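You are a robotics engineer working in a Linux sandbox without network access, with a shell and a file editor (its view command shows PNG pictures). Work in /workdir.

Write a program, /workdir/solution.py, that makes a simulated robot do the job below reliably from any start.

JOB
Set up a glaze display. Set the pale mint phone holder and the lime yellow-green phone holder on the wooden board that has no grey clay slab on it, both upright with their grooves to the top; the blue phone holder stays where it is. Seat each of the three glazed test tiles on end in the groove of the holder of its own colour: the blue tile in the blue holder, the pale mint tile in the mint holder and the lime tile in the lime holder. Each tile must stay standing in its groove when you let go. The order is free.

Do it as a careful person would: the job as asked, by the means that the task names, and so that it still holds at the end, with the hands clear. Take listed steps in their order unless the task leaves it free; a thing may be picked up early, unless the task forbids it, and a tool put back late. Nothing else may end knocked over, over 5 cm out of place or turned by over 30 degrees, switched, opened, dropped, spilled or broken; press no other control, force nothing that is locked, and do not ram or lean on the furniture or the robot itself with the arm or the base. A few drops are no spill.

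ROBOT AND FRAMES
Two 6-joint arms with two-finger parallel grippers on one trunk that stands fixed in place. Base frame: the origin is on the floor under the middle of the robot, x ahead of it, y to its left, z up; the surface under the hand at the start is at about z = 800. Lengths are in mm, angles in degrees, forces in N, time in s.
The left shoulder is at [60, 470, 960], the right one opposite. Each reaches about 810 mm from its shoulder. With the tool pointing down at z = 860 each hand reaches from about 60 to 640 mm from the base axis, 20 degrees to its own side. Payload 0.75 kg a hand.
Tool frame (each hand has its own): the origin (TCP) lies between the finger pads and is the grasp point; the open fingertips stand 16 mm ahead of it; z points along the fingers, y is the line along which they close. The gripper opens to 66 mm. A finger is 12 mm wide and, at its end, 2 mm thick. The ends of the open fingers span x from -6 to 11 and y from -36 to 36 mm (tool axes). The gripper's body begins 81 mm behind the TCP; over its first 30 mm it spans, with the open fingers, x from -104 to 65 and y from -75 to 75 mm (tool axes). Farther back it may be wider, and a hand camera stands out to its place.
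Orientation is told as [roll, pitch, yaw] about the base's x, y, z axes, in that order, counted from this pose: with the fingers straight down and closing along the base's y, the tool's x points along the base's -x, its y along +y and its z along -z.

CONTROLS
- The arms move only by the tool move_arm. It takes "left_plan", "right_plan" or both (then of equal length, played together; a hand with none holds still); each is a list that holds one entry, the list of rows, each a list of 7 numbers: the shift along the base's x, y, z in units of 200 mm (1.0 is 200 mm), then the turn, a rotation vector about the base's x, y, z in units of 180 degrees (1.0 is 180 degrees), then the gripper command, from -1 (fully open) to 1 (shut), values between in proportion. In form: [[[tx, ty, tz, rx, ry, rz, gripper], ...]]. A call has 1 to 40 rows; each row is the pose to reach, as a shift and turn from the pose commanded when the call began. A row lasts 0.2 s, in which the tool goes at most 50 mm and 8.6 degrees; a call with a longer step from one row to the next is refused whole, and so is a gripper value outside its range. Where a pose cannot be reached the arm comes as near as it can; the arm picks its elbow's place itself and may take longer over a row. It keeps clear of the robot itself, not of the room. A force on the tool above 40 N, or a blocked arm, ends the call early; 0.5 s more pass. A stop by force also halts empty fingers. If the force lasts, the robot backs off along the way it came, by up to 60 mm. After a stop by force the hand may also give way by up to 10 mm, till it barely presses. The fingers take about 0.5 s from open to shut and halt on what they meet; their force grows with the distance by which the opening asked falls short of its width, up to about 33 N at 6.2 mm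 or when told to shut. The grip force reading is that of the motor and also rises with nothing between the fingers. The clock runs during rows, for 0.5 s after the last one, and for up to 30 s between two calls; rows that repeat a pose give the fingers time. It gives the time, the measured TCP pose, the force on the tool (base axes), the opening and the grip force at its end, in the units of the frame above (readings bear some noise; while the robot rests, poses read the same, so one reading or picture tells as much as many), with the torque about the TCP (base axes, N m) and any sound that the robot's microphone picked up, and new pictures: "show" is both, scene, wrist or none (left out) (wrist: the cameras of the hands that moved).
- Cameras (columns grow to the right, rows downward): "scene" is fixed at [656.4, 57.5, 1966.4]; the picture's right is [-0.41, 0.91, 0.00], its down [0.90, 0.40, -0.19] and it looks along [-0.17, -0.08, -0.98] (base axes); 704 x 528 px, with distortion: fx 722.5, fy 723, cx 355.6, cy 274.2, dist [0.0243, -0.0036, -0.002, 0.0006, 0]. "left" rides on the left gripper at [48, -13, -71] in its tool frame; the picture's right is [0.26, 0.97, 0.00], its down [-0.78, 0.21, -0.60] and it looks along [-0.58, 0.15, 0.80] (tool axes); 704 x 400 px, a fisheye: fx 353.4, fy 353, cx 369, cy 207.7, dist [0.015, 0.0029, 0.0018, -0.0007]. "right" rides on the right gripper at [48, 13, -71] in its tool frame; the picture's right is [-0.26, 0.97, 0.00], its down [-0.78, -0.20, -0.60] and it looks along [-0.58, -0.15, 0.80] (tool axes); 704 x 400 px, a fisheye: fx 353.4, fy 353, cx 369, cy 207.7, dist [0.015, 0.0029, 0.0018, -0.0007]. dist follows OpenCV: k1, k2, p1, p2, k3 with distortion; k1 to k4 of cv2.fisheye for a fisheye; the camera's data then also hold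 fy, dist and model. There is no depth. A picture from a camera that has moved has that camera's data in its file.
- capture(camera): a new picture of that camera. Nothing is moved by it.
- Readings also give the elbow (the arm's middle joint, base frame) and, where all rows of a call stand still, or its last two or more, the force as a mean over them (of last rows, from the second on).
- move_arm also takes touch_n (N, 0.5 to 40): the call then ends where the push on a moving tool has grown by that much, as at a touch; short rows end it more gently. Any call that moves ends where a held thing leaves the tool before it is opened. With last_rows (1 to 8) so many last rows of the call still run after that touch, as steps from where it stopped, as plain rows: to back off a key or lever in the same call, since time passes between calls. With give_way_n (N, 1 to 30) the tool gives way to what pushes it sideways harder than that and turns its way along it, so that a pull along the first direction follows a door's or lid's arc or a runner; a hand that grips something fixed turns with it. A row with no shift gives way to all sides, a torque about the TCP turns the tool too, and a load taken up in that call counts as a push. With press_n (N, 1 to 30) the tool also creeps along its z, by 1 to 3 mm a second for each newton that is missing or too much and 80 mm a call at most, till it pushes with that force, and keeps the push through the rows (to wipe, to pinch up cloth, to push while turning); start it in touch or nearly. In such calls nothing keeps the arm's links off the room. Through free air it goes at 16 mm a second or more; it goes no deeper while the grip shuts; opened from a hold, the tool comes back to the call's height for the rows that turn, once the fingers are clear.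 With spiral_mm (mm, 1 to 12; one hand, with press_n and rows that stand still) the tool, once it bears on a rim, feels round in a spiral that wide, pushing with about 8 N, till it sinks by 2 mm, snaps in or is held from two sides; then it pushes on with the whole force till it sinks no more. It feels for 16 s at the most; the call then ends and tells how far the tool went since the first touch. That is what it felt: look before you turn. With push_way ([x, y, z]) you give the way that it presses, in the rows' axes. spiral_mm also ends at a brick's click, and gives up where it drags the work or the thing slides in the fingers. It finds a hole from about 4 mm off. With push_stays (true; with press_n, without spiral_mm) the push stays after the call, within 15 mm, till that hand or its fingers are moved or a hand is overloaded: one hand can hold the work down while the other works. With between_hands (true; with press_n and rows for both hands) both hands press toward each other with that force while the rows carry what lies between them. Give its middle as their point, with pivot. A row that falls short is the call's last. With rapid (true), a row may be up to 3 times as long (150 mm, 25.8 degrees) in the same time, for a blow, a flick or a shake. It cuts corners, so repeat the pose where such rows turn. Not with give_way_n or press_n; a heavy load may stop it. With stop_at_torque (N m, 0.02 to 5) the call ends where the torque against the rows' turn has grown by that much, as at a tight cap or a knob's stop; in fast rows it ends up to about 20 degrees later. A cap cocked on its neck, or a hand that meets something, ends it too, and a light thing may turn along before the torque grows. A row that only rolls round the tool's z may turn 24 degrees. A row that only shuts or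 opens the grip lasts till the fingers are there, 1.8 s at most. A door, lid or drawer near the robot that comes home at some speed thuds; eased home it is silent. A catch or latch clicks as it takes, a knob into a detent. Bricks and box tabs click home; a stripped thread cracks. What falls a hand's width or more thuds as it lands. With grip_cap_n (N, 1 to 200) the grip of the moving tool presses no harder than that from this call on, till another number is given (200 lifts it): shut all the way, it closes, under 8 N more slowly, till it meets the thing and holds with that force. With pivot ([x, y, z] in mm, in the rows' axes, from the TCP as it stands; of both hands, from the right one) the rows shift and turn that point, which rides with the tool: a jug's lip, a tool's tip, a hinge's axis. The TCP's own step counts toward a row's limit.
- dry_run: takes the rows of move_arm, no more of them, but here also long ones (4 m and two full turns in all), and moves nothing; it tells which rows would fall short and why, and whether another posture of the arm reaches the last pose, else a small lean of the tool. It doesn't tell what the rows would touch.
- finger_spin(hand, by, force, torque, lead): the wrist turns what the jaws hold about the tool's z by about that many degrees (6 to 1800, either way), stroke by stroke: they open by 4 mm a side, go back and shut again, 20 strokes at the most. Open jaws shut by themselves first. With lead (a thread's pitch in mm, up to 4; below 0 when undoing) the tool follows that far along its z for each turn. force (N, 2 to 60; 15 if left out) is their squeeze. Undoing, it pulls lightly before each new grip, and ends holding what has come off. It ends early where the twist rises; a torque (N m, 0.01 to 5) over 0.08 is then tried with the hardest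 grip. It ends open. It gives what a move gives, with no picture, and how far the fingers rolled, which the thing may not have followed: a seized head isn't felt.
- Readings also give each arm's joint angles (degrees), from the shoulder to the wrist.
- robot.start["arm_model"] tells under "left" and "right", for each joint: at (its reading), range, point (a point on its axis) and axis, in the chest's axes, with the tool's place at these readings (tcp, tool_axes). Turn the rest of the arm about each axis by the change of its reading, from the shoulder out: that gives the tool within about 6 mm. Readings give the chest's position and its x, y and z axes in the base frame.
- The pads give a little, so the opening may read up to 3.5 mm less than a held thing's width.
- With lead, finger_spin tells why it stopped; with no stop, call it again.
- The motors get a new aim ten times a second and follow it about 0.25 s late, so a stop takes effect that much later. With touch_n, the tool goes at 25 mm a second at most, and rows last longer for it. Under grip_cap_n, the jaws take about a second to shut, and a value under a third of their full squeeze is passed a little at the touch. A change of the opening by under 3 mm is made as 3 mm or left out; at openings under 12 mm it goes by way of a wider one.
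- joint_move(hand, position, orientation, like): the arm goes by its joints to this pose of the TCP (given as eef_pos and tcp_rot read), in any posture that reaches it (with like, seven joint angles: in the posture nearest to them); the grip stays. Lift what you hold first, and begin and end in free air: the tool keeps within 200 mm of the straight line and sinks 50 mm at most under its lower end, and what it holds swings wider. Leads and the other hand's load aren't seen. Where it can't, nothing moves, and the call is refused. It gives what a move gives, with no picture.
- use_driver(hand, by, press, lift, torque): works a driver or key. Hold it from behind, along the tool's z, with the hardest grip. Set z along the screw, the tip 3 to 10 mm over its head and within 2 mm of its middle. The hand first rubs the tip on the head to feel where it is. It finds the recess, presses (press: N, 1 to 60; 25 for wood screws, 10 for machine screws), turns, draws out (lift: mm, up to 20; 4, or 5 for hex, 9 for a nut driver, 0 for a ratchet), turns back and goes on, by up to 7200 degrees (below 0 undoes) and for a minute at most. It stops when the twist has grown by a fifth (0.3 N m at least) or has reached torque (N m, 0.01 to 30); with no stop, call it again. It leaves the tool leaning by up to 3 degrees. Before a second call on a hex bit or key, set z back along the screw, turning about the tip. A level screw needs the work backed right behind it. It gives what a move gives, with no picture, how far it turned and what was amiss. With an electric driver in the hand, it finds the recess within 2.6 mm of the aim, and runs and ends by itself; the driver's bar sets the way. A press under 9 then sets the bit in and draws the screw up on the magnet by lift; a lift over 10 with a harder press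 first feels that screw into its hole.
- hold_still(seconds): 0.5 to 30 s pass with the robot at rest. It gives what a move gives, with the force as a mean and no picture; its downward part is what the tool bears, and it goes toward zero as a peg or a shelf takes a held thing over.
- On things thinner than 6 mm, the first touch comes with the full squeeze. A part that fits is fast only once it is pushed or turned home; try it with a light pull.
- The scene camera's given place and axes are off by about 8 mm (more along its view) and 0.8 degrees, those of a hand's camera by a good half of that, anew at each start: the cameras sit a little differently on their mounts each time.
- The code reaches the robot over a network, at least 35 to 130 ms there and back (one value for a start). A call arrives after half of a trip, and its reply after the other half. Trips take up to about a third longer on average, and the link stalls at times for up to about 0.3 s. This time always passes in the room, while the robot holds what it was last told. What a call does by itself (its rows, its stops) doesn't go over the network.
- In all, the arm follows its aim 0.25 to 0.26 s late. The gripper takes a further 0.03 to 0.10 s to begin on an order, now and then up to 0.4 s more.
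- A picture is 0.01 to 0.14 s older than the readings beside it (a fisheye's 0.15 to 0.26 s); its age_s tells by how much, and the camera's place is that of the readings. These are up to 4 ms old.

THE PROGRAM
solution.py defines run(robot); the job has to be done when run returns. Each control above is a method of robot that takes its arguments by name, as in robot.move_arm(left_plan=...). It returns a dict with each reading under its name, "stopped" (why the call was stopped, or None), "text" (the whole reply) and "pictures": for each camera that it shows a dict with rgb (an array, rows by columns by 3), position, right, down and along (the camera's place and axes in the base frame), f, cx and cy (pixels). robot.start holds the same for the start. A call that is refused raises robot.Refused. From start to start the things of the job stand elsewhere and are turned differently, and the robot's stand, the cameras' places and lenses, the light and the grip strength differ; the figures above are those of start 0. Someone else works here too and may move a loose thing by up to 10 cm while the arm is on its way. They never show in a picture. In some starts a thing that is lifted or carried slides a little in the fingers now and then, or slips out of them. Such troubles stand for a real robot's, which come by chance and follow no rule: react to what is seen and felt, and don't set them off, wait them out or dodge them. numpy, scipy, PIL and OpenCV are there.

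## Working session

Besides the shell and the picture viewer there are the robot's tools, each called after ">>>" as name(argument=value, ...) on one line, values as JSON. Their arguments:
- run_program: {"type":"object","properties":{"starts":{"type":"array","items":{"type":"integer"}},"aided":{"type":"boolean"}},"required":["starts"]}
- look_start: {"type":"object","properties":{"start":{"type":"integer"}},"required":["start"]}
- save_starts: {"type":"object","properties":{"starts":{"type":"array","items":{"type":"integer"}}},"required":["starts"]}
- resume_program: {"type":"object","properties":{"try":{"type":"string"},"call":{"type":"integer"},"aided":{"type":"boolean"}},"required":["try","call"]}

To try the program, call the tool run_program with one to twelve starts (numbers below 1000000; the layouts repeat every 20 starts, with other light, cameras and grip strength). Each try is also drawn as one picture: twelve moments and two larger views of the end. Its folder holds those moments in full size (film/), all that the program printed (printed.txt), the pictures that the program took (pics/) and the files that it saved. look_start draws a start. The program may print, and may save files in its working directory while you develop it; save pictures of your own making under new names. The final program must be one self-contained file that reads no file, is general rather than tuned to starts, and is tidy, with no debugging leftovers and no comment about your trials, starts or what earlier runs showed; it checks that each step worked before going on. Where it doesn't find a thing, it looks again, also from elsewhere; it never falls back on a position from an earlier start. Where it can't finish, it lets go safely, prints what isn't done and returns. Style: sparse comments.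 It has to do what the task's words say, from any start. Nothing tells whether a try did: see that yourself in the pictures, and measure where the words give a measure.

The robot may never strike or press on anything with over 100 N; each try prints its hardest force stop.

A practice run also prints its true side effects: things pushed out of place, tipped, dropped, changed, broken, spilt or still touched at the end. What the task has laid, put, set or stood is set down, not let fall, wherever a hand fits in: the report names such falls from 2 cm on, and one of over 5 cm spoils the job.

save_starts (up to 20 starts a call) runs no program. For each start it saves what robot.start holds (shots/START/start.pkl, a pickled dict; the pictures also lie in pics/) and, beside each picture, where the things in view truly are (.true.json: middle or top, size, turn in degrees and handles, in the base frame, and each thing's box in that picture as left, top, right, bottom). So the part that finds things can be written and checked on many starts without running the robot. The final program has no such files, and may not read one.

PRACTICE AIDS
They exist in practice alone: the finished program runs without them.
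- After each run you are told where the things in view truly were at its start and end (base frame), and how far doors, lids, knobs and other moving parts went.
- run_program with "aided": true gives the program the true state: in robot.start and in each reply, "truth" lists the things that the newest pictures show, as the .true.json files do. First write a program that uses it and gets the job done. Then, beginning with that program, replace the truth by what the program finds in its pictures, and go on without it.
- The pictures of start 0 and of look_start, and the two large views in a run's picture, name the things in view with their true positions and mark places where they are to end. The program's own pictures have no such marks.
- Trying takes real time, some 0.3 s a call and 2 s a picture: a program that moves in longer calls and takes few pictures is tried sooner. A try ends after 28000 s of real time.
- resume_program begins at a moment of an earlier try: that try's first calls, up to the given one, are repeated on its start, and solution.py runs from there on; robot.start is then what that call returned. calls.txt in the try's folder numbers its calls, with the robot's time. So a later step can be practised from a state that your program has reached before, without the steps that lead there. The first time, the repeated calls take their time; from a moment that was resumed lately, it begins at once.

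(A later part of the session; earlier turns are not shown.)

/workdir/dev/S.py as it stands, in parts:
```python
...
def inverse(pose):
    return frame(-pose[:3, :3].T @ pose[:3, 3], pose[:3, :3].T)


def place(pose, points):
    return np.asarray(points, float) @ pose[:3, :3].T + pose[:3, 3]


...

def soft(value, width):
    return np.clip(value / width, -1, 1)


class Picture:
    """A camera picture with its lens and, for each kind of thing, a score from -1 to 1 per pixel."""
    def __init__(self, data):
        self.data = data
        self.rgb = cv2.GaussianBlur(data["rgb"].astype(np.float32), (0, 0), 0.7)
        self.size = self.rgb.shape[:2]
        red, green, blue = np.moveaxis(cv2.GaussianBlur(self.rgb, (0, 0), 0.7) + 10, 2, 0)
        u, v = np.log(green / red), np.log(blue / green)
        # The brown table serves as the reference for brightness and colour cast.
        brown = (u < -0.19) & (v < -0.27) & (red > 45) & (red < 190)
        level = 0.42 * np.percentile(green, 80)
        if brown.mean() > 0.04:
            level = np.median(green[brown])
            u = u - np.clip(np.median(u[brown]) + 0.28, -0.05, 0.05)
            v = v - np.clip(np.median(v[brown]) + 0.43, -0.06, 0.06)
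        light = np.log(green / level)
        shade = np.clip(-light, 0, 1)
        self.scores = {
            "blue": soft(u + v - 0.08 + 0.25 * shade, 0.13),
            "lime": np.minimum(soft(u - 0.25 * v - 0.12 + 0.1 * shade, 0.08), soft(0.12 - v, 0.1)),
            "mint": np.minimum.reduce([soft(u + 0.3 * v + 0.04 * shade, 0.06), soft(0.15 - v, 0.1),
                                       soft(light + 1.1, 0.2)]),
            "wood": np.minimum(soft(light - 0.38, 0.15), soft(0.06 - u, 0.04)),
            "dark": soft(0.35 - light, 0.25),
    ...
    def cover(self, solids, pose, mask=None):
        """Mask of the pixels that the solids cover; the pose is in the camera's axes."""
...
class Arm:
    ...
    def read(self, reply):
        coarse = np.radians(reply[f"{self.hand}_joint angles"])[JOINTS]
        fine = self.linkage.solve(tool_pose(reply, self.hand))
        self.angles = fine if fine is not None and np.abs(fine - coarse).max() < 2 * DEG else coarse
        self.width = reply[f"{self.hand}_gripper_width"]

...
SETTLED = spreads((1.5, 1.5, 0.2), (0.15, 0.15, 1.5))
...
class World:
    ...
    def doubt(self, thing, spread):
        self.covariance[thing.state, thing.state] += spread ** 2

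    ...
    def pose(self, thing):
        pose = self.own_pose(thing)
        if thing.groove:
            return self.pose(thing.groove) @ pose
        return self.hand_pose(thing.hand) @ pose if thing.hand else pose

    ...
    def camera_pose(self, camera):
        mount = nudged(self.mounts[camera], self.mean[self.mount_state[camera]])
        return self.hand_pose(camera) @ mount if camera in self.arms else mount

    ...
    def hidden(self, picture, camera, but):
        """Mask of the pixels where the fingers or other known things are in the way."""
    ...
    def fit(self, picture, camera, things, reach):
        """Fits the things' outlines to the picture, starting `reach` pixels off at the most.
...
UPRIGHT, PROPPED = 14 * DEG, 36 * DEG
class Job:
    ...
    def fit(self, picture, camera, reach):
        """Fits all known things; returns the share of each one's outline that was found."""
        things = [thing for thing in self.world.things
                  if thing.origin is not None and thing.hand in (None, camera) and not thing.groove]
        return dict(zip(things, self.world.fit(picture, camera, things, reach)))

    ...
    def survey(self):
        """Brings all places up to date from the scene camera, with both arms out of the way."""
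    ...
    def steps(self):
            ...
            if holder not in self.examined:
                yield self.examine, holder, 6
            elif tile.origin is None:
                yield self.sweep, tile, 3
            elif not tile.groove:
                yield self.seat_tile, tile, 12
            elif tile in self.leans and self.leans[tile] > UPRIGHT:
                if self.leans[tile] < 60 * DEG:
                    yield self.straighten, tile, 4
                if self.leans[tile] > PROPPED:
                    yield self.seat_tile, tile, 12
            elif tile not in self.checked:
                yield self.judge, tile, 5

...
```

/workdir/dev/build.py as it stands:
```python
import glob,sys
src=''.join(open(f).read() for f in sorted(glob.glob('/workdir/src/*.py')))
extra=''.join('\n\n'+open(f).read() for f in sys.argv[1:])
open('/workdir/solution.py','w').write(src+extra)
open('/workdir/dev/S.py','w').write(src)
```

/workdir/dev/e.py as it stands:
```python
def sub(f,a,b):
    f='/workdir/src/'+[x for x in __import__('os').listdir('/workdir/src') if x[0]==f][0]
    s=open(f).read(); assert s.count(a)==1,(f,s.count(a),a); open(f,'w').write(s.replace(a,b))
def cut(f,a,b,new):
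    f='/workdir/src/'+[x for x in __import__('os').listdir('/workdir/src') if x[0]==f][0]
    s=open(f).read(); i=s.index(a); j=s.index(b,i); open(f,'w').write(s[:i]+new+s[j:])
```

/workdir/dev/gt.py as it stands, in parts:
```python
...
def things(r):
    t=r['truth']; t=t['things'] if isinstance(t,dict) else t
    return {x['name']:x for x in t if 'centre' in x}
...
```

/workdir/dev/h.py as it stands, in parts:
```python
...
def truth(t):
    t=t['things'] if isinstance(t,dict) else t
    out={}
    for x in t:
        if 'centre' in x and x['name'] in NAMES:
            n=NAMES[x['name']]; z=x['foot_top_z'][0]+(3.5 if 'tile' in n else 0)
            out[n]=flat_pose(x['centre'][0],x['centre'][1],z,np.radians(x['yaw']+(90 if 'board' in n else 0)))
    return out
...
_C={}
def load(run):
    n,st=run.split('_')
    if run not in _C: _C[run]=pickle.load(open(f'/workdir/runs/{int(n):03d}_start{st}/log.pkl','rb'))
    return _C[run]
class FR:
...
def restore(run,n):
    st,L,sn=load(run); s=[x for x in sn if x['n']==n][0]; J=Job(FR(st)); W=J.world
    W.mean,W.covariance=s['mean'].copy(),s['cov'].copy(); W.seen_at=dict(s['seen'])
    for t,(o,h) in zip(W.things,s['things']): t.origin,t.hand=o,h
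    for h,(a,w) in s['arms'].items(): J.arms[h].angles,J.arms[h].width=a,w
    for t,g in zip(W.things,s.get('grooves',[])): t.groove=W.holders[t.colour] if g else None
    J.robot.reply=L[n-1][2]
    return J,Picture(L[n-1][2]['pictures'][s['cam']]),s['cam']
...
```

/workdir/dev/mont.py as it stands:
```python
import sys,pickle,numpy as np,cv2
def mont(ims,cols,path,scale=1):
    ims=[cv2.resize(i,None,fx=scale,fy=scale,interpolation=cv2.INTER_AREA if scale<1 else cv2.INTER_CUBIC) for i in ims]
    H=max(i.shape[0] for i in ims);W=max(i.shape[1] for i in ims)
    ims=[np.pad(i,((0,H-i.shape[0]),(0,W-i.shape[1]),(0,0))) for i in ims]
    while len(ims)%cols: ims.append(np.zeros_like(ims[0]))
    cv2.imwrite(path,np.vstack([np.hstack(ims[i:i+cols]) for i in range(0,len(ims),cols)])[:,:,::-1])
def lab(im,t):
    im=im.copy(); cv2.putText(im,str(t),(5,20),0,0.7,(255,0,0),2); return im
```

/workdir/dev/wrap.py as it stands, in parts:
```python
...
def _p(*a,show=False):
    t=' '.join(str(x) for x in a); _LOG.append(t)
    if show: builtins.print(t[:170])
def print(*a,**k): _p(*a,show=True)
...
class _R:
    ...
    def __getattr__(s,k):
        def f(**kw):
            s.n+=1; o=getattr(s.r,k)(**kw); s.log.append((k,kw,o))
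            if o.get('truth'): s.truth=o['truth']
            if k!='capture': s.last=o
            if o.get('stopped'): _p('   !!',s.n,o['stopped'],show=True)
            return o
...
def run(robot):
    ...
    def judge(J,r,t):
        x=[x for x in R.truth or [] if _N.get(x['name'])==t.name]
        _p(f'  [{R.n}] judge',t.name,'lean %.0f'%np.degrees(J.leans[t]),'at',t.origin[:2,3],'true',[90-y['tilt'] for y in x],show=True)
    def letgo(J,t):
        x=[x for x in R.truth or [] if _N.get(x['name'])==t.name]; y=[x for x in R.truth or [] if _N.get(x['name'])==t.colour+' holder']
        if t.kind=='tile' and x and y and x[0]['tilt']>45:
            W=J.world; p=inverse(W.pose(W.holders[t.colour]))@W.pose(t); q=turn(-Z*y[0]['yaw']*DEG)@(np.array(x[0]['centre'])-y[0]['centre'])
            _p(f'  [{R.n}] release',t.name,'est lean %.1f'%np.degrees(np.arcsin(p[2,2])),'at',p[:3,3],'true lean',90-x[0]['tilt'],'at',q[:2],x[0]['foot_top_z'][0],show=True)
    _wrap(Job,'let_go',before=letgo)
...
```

View /workdir/view/a.png

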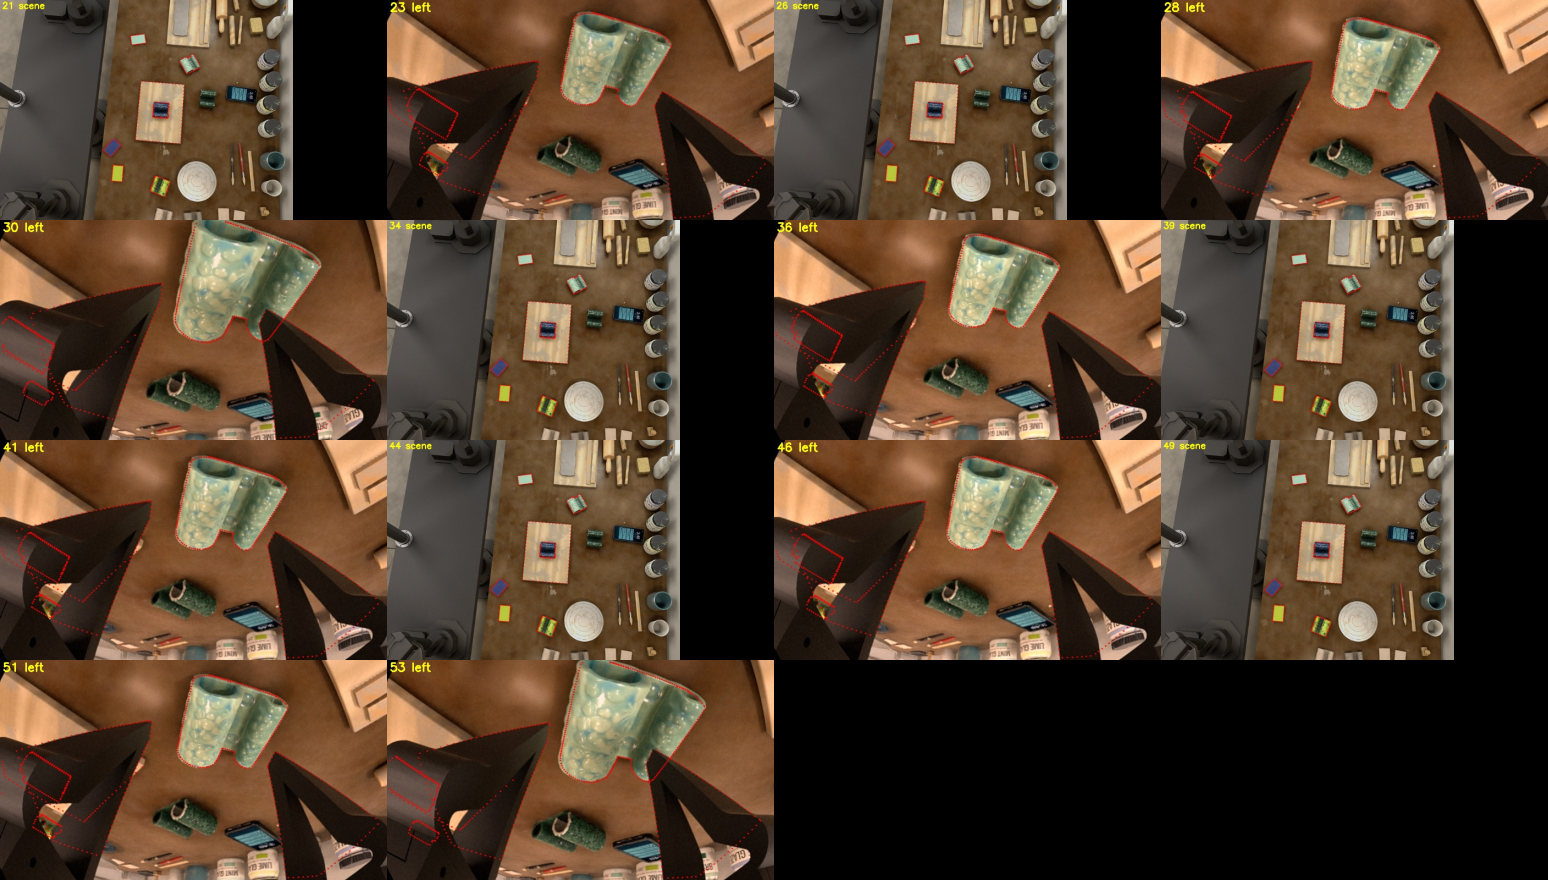

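```bash
cd /workdir && cat > dev/c1.py <<'E'
from h import *
import os
def uv(pic):
    r,g,b=np.moveaxis(cv2.GaussianBlur(pic.rgb,(0,0),.7)+10,2,0); return np.log(g/r),np.log(b/g),g,r
for d in sorted(glob.glob('runs/0*')):
    n=int(d.split('/')[1][:3])
    if n<13 or n in(14,15,16,17,18,19,20,21,22) or not os.path.exists(d+'/log.pkl'): continue
    run=f"{n}_{d.split('start')[1]}"; st,L,sn=load(run); out={}
    for s in sn:
        if s['cam']=='scene' or len(out.get(s['cam'],[]))>=6: continue
        J,pic,cam=restore(run,s['n']); W=J.world; u,v,g,r=uv(pic); brown=(u<-.19)&(v<-.27)&(r>45)&(r<190)
        t=W.holders['mint']
        if t.origin is None or t.hand: continue
        m=pic.cover(t.solids,inverse(W.camera_pose(cam))@W.pose(t))*(W.hidden(pic,cam,t)==0); m=cv2.erode(m.astype(np.uint8),np.ones((15,15)))>0
        if m.sum()<1500 or brown.mean()<.04: continue
        out.setdefault(cam,[]).append([np.median(u[brown]),np.median(v[brown]),np.median(g[brown]),np.median(u[m]),np.median(v[m]),np.median(g[m]),(pic.scores['mint'][m]>0).mean()])
    for c,x in out.items():
        x=np.median(x,0); print(run,c[0],'table %.2f %.2f g%.0f  mint %.2f %.2f g%.0f ok %.2f'%tuple(x),' diff %.2f %.2f'%(x[3]-x[0],x[4]-x[1]))
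    import h; h._C.clear()
E
python dev/c1.py | grep " l "
```

```text
13_0 l table -0.32 -0.48 g71  mint 0.16 -0.21 g158 ok 1.00  diff 0.48 0.27
13_12 l table -0.27 -0.44 g75  mint 0.18 -0.19 g148 ok 0.98  diff 0.46 0.25
13_17 l table -0.27 -0.40 g97  mint 0.18 -0.14 g200 ok 0.93  diff 0.45 0.25
13_4 l table -0.29 -0.48 g69  mint 0.20 -0.16 g160 ok 1.00  diff 0.49 0.31
13_5 l table -0.28 -0.42 g81  mint 0.19 -0.18 g132 ok 0.96  diff 0.48 0.24
13_6 l table -0.25 -0.37 g76  mint 0.22 -0.13 g130 ok 0.98  diff 0.47 0.23
23_4 l table -0.28 -0.48 g72  mint 0.20 -0.16 g163 ok 1.00  diff 0.48 0.31
23_9 l table -0.34 -0.46 g84  mint 0.12 -0.23 g154 ok 0.93  diff 0.46 0.23
24_10 l table -0.27 -0.48 g77  mint 0.22 -0.21 g130 ok 1.00  diff 0.49 0.26
24_13 l table -0.28 -0.43 g82  mint 0.19 -0.21 g150 ok 0.95  diff 0.47 0.23
24_14 l table -0.33 -0.40 g77  mint 0.14 -0.15 g154 ok 0.98  diff 0.47 0.25
24_15 l table -0.25 -0.39 g82  mint 0.23 -0.12 g179 ok 1.00  diff 0.48 0.27
24_16 l table -0.28 -0.43 g86  mint 0.18 -0.20 g165 ok 0.95  diff 0.46 0.23
24_8 l table -0.28 -0.46 g74  mint 0.19 -0.19 g154 ok 1.00  diff 0.47 0.27
25_25 l table -0.29 -0.44 g78  mint 0.21 -0.18 g134 ok 0.99  diff 0.49 0.26
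25_31 l table -0.41 -0.47 g85  mint 0.04 -0.25 g172 ok 0.66  diff 0.45 0.22
25_32 l table -0.27 -0.42 g67  mint 0.22 -0.17 g110 ok 0.97  diff 0.49 0.25
25_38 l table -0.31 -0.44 g90  mint 0.17 -0.19 g194 ok 0.99  diff 0.47 0.26
25_39 l table -0.25 -0.41 g82  mint 0.21 -0.15 g171 ok 0.99  diff 0.47 0.25
```

>>> save_starts(starts=[40,41,42,43,44,45,46,47,48,49,50,51,52,53,54,55,56,57,58,59])

```text
shots/40: start.pkl, pics/000_scene.true.json, pics/000_right.true.json, pics/000_left.true.json
shots/41: start.pkl, pics/000_scene.true.json, pics/000_right.true.json, pics/000_left.true.json
shots/42: start.pkl, pics/000_scene.true.json, pics/000_right.true.json, pics/000_left.true.json
shots/43: start.pkl, pics/000_scene.true.json, pics/000_right.true.json, pics/000_left.true.json
shots/44: start.pkl, pics/000_scene.true.json, pics/000_right.true.json, pics/000_left.true.json
shots/45: start.pkl, pics/000_scene.true.json, pics/000_right.true.json, pics/000_left.true.json
shots/46: start.pkl, pics/000_scene.true.json, pics/000_right.true.json, pics/000_left.true.json
shots/47: start.pkl, pics/000_scene.true.json, pics/000_right.true.json, pics/000_left.true.json
shots/48: start.pkl, pics/000_scene.true.json, pics/000_right.true.json, pics/000_left.true.json
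shots/49: start.pkl, pics/000_scene.true.json, pics/000_right.true.json, pics/000_left.true.json
shots/50: start.pkl, pics/000_scene.true.json, pics/000_right.true.json, pics/000_left.true.json
shots/51: start.pkl, pics/000_scene.true.json, pics/000_right.true.json, pics/000_left.true.json
shots/52: start.pkl, pics/000_scene.true.json, pics/000_right.true.json, pics/000_left.true.json
shots/53: start.pkl, pics/000_scene.true.json, pics/000_right.true.json, pics/000_left.true.json
shots/54: start.pkl, pics/000_scene.true.json, pics/000_right.true.json, pics/000_left.true.json
shots/55: start.pkl, pics/000_scene.true.json, pics/000_right.true.json, pics/000_left.true.json
shots/56: start.pkl, pics/000_scene.true.json, pics/000_right.true.json, pics/000_left.true.json
shots/57: start.pkl, pics/000_scene.true.json, pics/000_right.true.json, pics/000_left.true.json
shots/58: start.pkl, pics/000_scene.true.json, pics/000_right.true.json, pics/000_left.true.json
shots/59: start.pkl, pics/000_scene.true.json, pics/000_right.true.json, pics/000_left.true.json
```

```bash
cd /workdir && cat > dev/c2.py <<'E'
from h import *
import os
def uv(pic):
    r,g,b=np.moveaxis(cv2.GaussianBlur(pic.rgb,(0,0),.7)+10,2,0); return np.log(g/r),np.log(b/g),g,r
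def est(pic):
    u,v,g,r=uv(pic); brown=(u<-.19)&(v<-.27)&(r>45)&(r<190)
    return [np.median(u[brown]),np.median(v[brown]),np.median(g[brown]),brown.mean()] if brown.any() else [0,0,0,0]
A={}
for s in [*range(20),*range(40,60)]:
    st=pickle.load(open(f'shots/{s}/start.pkl','rb'))
    for c,d in st['pictures'].items(): A.setdefault(c,[]).append(est(Picture(d)))
for c,x in A.items(): print(c,*[np.percentile(np.array(x)[:,k],[0,5,25,50,75,95,100]) for k in range(4)],sep='\n    ')
for run in ('25_31','24_15','25_32','13_6'):
    st,L,sn=load(run); B={}
    for s in sn: B.setdefault(s['cam'],[]).append(est(Picture(L[s['n']-1][2]['pictures'][s['cam']])))
    for c,x in B.items(): print(run,c,*[np.percentile(np.array(x)[:,k],[0,10,50,90,100]) for k in range(4)])
E
python dev/c2.py
```

```text
scene
    [-0.33 -0.31 -0.3  -0.28 -0.26 -0.23 -0.21]
    [-0.54 -0.5  -0.47 -0.44 -0.42 -0.37 -0.36]
    [ 73.36  74.7   79.21  84.51  87.82  95.98 101.75]
    [0.17 0.32 0.36 0.4  0.44 0.5  0.55]
right
    [-0.39 -0.33 -0.31 -0.28 -0.26 -0.23 -0.21]
    [-0.53 -0.5  -0.47 -0.44 -0.41 -0.38 -0.37]
    [ 72.8   74.61  80.86  85.55  91.6  111.42 117.49]
    [0.2  0.39 0.42 0.45 0.47 0.5  0.5 ]
left
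    [-0.36 -0.31 -0.29 -0.27 -0.26 -0.23 -0.22]
    [-0.52 -0.48 -0.45 -0.42 -0.38 -0.37 -0.33]
    [ 60.13  69.13  76.69  83.53  90.67  99.26 107.59]
    [0.28 0.37 0.43 0.46 0.49 0.53 0.54]
25_31 scene [-0.29 -0.29 -0.29 -0.29 -0.29] [-0.47 -0.47 -0.47 -0.47 -0.47] [79.61 79.62 79.64 80.15 80.16] [0.41 0.41 0.41 0.42 0.42]
25_31 right [-0.31 -0.29 -0.27 -0.26 -0.25] [-0.55 -0.51 -0.46 -0.43 -0.42] [ 62.28  76.99  92.28  99.11 106.62] [0.18 0.21 0.32 0.41 0.52]
25_31 left [-0.43 -0.42 -0.41 -0.41 -0.41] [-0.5  -0.48 -0.47 -0.47 -0.46] [72.67 78.33 82.67 87.67 88.94] [0.33 0.42 0.48 0.5  0.5 ]
24_15 scene [-0.28 -0.28 -0.28 -0.28 -0.28] [-0.4 -0.4 -0.4 -0.4 -0.4] [80.97 80.98 81.52 81.63 81.64] [0.46 0.46 0.47 0.48 0.48]
24_15 right [-0.29 -0.26 -0.25 -0.23 -0.22] [-0.41 -0.4  -0.36 -0.34 -0.34] [57.13 66.43 77.63 86.53 92.94] [0.14 0.16 0.22 0.36 0.37]
24_15 left [-0.27 -0.27 -0.26 -0.25 -0.25] [-0.4  -0.4  -0.38 -0.36 -0.35] [70.67 74.42 80.83 84.48 88.  ] [0.18 0.22 0.32 0.43 0.51]
25_32 scene [-0.24 -0.24 -0.24 -0.24 -0.24] [-0.45 -0.45 -0.45 -0.45 -0.45] [79.5  79.53 80.22 80.25 80.26] [0.37 0.37 0.38 0.38 0.38]
25_32 right [-0.3  -0.3  -0.29 -0.28 -0.27] [-0.49 -0.47 -0.43 -0.4  -0.38] [60.41 68.16 78.36 83.47 86.74] [0.18 0.21 0.34 0.43 0.48]
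25_32 left [-0.31 -0.29 -0.28 -0.24 -0.24] [-0.51 -0.47 -0.43 -0.36 -0.34] [54.47 61.72 67.43 75.05 76.6 ] [0.08 0.17 0.23 0.4  0.4 ]
13_6 scene [-0.24 -0.24 -0.24 -0.24 -0.24] [-0.42 -0.42 -0.42 -0.41 -0.41] [75.21 75.21 75.99 76.22 76.25] [0.37 0.37 0.38 0.39 0.39]
13_6 right [-0.29 -0.28 -0.27 -0.24 -0.24] [-0.47 -0.45 -0.39 -0.35 -0.33] [53.06 67.4  78.46 83.53 88.09] [0.16 0.19 0.3  0.46 0.5 ]
13_6 left [-0.26 -0.26 -0.25 -0.25 -0.24] [-0.4  -0.4  -0.37 -0.36 -0.35] [67.75 69.39 75.43 79.04 80.65] [0.21 0.22 0.3  0.34 0.39]
```

```bash
cd /workdir && cp dev/S.py dev/S_old.py && cd dev && python - <<'E'
from e import *
cut('b','''        red, green, blue = np.moveaxis(cv2.GaussianBlur(self.rgb''','''        light = np.log''','''        smooth = cv2.GaussianBlur(self.rgb, (0, 0), 0.7)
        red, green, blue = np.moveaxis(smooth + 10, 2, 0)
        # The brown table serves as the reference for brightness and colour cast.
        brown = (blue < 0.63 * red) & (green < 0.9 * red) & (red > 45) & (red < 190)
        level = 0.42 * np.percentile(green, 80)
        if brown.mean() > 0.04:
            table = np.median(smooth[brown], 0)
            level, gains = table[1] + 10, np.clip(TABLE_COLOUR * table[1] / np.maximum(table, 1), 0.8, 1.25)
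            red, green, blue = np.moveaxis(smooth * np.maximum(gains, smooth > 250).astype(np.float32) + 10, 2, 0)
        u, v = np.log(green / red), np.log(blue / green)
''')
sub('b','''def soft(value''','''TABLE_COLOUR = np.array([1.37, 1, 0.6])


def soft(value''')
E
cd .. && python dev/build.py dev/wrap.py && cat > dev/c3.py <<'E'
from h import *
import S_old, h, collections
def cast(d,k):
    d=dict(d); x=d['rgb'].astype(float); d['rgb']=np.where(x>250,x,np.clip(x*np.exp([k[0],0,k[1]]),0,255)).astype(np.uint8); return d
R=collections.defaultdict(list)
for run in sys.argv[1:]:
    st,L,sn=load(run); Q=collections.defaultdict(list)
    for s in sn[::2]:
        if s['cam']=='scene': continue
        d=L[s['n']-1][2]['pictures'][s['cam']]; res=[]
        for P,k in ((S_old.Picture,None),(Picture,None),(Picture,(.13,-.1)),(Picture,(-.12,.1))):
            J,_,cam=restore(run,s['n']); W=J.world
            for t in W.things[1:]:
                if not t.hand: W.doubt(t,SETTLED)
            v=inverse(W.camera_pose(cam)); near={t.name for t in W.things if t.origin is not None and np.linalg.norm(place(v,W.pose(t)[:3,3]))<230}
            res.append({t.name:x for t,x in J.fit(P(cast(d,k) if k else d),cam,24).items() if t.name in near and not t.hand})
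        for n in res[0]:
            x=[r.get(n,0) for r in res]
            if max(x)>.5: Q[n].append(x); R[n].append(x)
    print(run,' '.join(f"{n[0]}{n.split()[1][0]} {(np.mean(x,0)*100).round().astype(int)}" for n,x in sorted(Q.items())),flush=True); h._C.clear()
for n,x in sorted(R.items()): print(n,len(x),np.mean(x,0),(np.array(x)<.5).sum(0))
E
(python dev/c3.py 25_31 24_15 25_32 13_6 > /tmp/a.txt &  python dev/c3.py 23_4 24_14 25_38 24_10 > /tmp/b.txt; wait); cat /tmp/a.txt /tmp/b.txt
```

```text
25_31 bh [89 89 89 92] bt [89 87 81 98] lh [91 91 91 91] lt [96 96 96 93] mh [44 95 78 96] wb [94 94 94 95]
24_15 bh [92 90 85 96] bt [98 97 96 91] lh [95 96 96 97] lt [100 100 100 100] mh [91 88 80 90] mt [99 96 99 96] wb [95 96 97 90]
25_32 bh [85 87 83 92] bt [96 94 78 97] lh [92 92 92 92] lt [100 100 100 100] mh [86 85 76 95] mt [100 100  98  97] wb [98 98 98 99]
13_6 bh [95 95 94 98] bt [83 79 69 76] lh [89 88 87 89] lt [100 100  99 100] mh [92 92 87 97] mt [98 99 98 97] wb [96 96 96 97]
blue holder 20 [0.89 0.89 0.87 0.94] [0 0 0 0]
blue tile 12 [0.93 0.91 0.82 0.92] [0 0 0 0]
lime holder 44 [0.92 0.92 0.92 0.92] [0 0 1 0]
lime tile 11 [0.98 0.98 0.98 0.97] [0 0 0 0]
mint holder 31 [0.78 0.9  0.8  0.94] [6 0 2 0]
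mint tile 6 [0.99 0.98 0.98 0.97] [0 0 0 0]
wood board 24 [0.96 0.96 0.96 0.95] [0 0 0 0]
23_4 bh [94 96 93 97] bt [99 99 98 97] lh [94 93 93 94] lt [99 99 99 99] mh [89 88 87 91] mt [100 100 100  99] wb [ 99  99  99 100]
24_14 bh [84 82 80 91] bt [78 70 70 86] lh [92 93 93 94] lt [100 100 100  99] mh [86 85 82 93] mt [ 99  99  99 100] wb [89 89 88 86]
25_38 bh [84 83 85 88] bt [99 99 99 98] lh [94 95 94 95] lt [100 100 100 100] mh [88 87 88 92] mt [96 99 99 98] wb [93 92 93 94]
24_10 bh [91 92 90 94] bt [99 99 99 99] lh [95 94 94 95] lt [100 100 100 100] mh [91 92 90 94] mt [99 98 60 99] wb [90 90 91 89]
blue holder 24 [0.88 0.87 0.86 0.92] [0 0 0 0]
blue tile 7 [0.93 0.91 0.91 0.95] [0 0 0 0]
lime holder 35 [0.94 0.94 0.94 0.95] [0 0 0 0]
lime tile 14 [1.   1.   0.99 0.99] [0 0 0 0]
mint holder 32 [0.88 0.88 0.87 0.92] [0 0 1 0]
mint tile 5 [0.98 0.99 0.91 0.99] [0 0 0 0]
wood board 24 [0.93 0.93 0.93 0.92] [0 0 0 1]
```

```bash
cd /workdir && cat > dev/c4.py <<'E'
from h import *
def cast(d,k):
    d=dict(d); x=d['rgb'].astype(float); d['rgb']=np.where(x>250,x,np.clip(x*np.exp([k[0],0,k[1]])*k[2],0,255)).astype(np.uint8); return d
K=eval(sys.argv[1]); bad=0
for s in eval(sys.argv[2]):
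    st=pickle.load(open(f'shots/{s}/start.pkl','rb')); T=truth(json.load(open(f'shots/{s}/pics/000_scene.true.json'))); out=[]
    for k in K:
        J=Job(FR(st)); W=J.world; J.robot.reply={'pictures':{'scene':cast(st['pictures']['scene'],k)}}; J.survey()
        if W.board.origin is None: out.append(f'{k} NOBOARD'); continue
        off=W.pose(W.board)[:3,3]-T['wood board'][:3,3]
        for t in W.things[1:]:
            if t.name not in T: 
                if t.origin is not None: out.append(f'{k} {t.name} found-unlisted')
                continue
            if t.origin is None: out.append(f'{k} {t.name} MISSING'); continue
            e=np.linalg.norm((W.pose(t)[:3,3]-T[t.name][:3,3]-off)[:2])
            if e>16: out.append(f'{k} {t.name} off {e:.0f}')
    if out: print(s,'; '.join(out),flush=True)
E
K="[(0,0,1),(.1,-.1,1),(-.1,.1,1),(.1,.1,1.15),(-.1,-.1,.8)]"; (python dev/c4.py "$K" "range(20)" > /tmp/a.txt & python dev/c4.py "$K" "range(40,60)" > /tmp/b.txt; wait); cat /tmp/a.txt /tmp/b.txt | sed 's/(0, 0, 1)/N/g; s/(0.1, -0.1, 1)/W/g; s/(-0.1, 0.1, 1)/C/g; s/(0.1, 0.1, 1.15)/M/g; s/(-0.1, -0.1, 0.8)/G/g'
```

```text
Traceback (most recent call last):
  File "/workdir/dev/c4.py", line 10, in <module>
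    off=W.pose(W.board)[:3,3]-T['wood board'][:3,3]
                              ~^^^^^^^^^^^^^^
KeyError: 'wood board'
```

```bash
cd /workdir && sed -i "s/        off=W.pose(W.board)\[:3,3\]-T\['wood board'\]\[:3,3\]/        if 'wood board' not in T: T.update(truth(json.load(open(f'shots\/{s%20}\/pics\/000_scene.true.json')))); out.append('(board unlisted)')\n&/" dev/c4.py && K="[(0,0,1),(.1,-.1,1),(-.1,.1,1),(.1,.1,1.15),(-.1,-.1,.8)]"; (python dev/c4.py "$K" "range(40,50)" > /tmp/a.txt & python dev/c4.py "$K" "range(50,60)" > /tmp/b.txt; wait); cat /tmp/a.txt /tmp/b.txt | sed 's/(0, 0, 1)/N/g; s/(0.1, -0.1, 1)/W/g; s/(-0.1, 0.1, 1)/C/g; s/(0.1, 0.1, 1.15)/M/g; s/(-0.1, -0.1, 0.8)/G/g'
```

```text
42 (board unlisted); W blue tile MISSING
46 N blue tile MISSING; W blue tile MISSING; C blue tile MISSING; M blue tile MISSING; G blue tile MISSING
55 N blue holder MISSING; W blue holder MISSING; M blue holder MISSING; G blue holder MISSING
58 N lime tile MISSING; N mint tile MISSING; W lime tile MISSING; W mint tile MISSING; C lime tile MISSING; C mint tile MISSING; M lime tile MISSING; M mint tile MISSING; G lime tile MISSING; G mint tile MISSING
```

```bash
cd /workdir && python - <<'E'
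import sys; sys.path.insert(0,'dev')
from h import *
ims=[lab(pickle.load(open(f'shots/{s}/start.pkl','rb'))['pictures']['scene']['rgb'].copy(),str(s)) for s in (42,46,55,58)]
mont(ims,2,'view/a.png',1)
E
```

```text
(no output)
```

View /workdir/view/a.png

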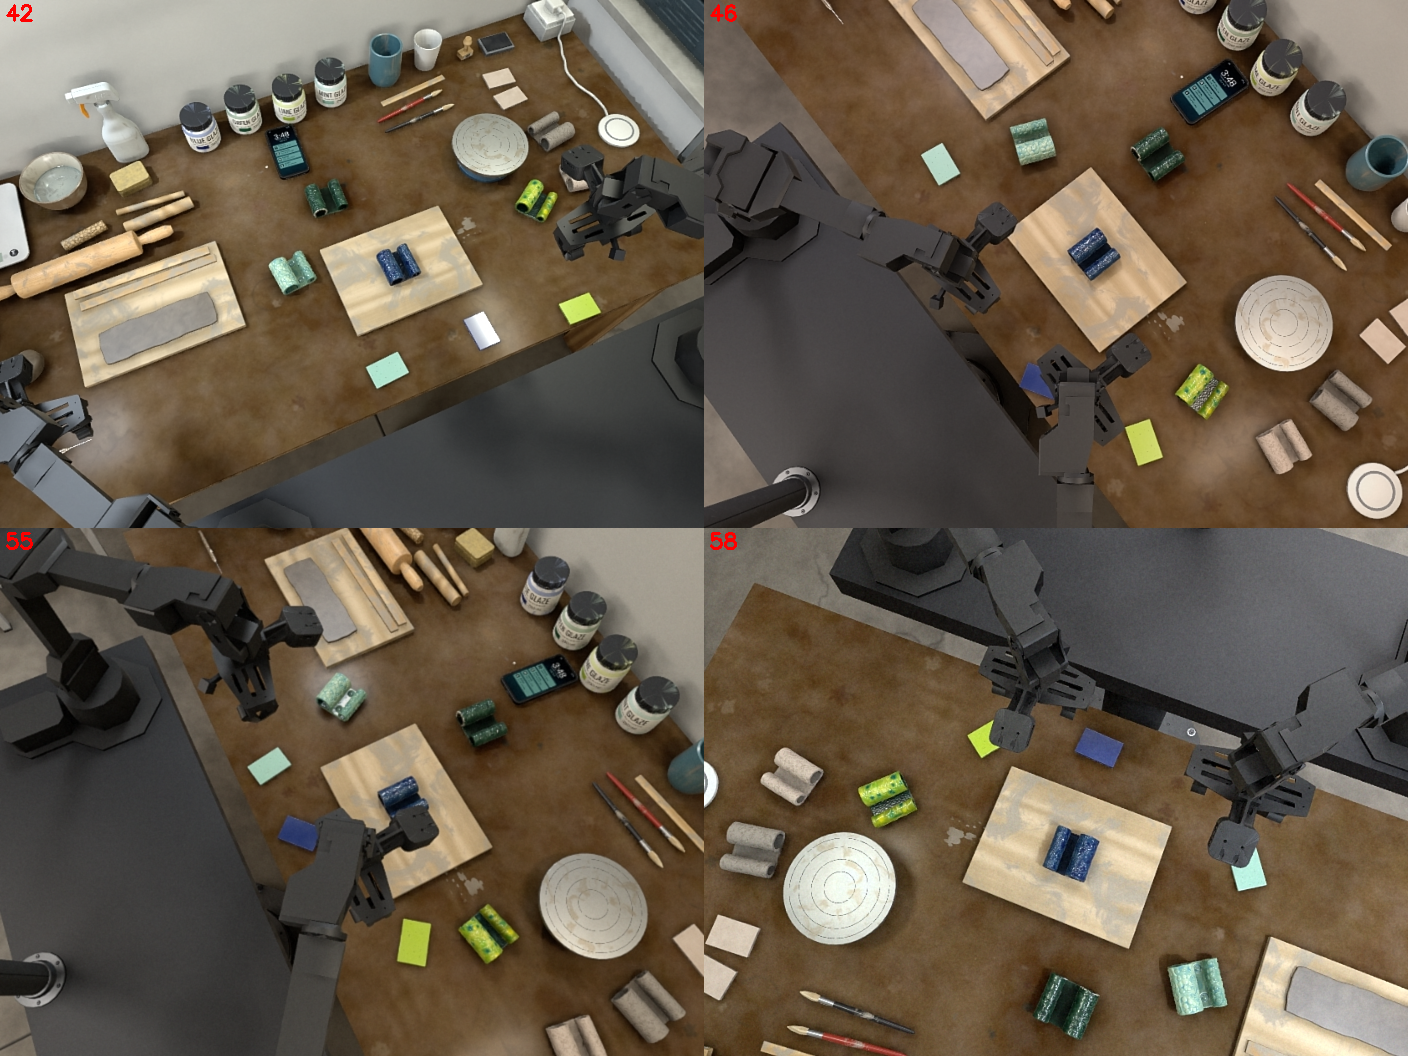

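```bash
cd /workdir/dev && python - <<'E'
from e import *
sub('f','yield self.straighten, tile, 4','yield self.straighten, tile, 6')
sub('f','yield self.judge, tile, 5','yield self.judge, tile, 12')
import re
s=open('wrap.py').read()
s=s.replace("""'true',[90-y['tilt'] for y in x],show=True)""","""'true',[90-y['tilt'] for y in x],show=J.leans[t]>UPRIGHT or any(y['tilt']<76 for y in x))""")
s=s.replace("""q[:2],x[0]['foot_top_z'][0],show=True)""","""q[:2],x[0]['foot_top_z'][0],show=x[0]['foot_top_z'][0]>820 or x[0]['tilt']<87)""")
s=s.replace("""_p('   !!',s.n,o['stopped'],show=True)""","""_p('   !!',s.n,o['stopped'])""").replace("builtins.print(t[:170])","builtins.print(t[:120])")
open('wrap.py','w').write(s)
E
cd /workdir && python dev/build.py dev/wrap.py
```

```text
(no output)
```

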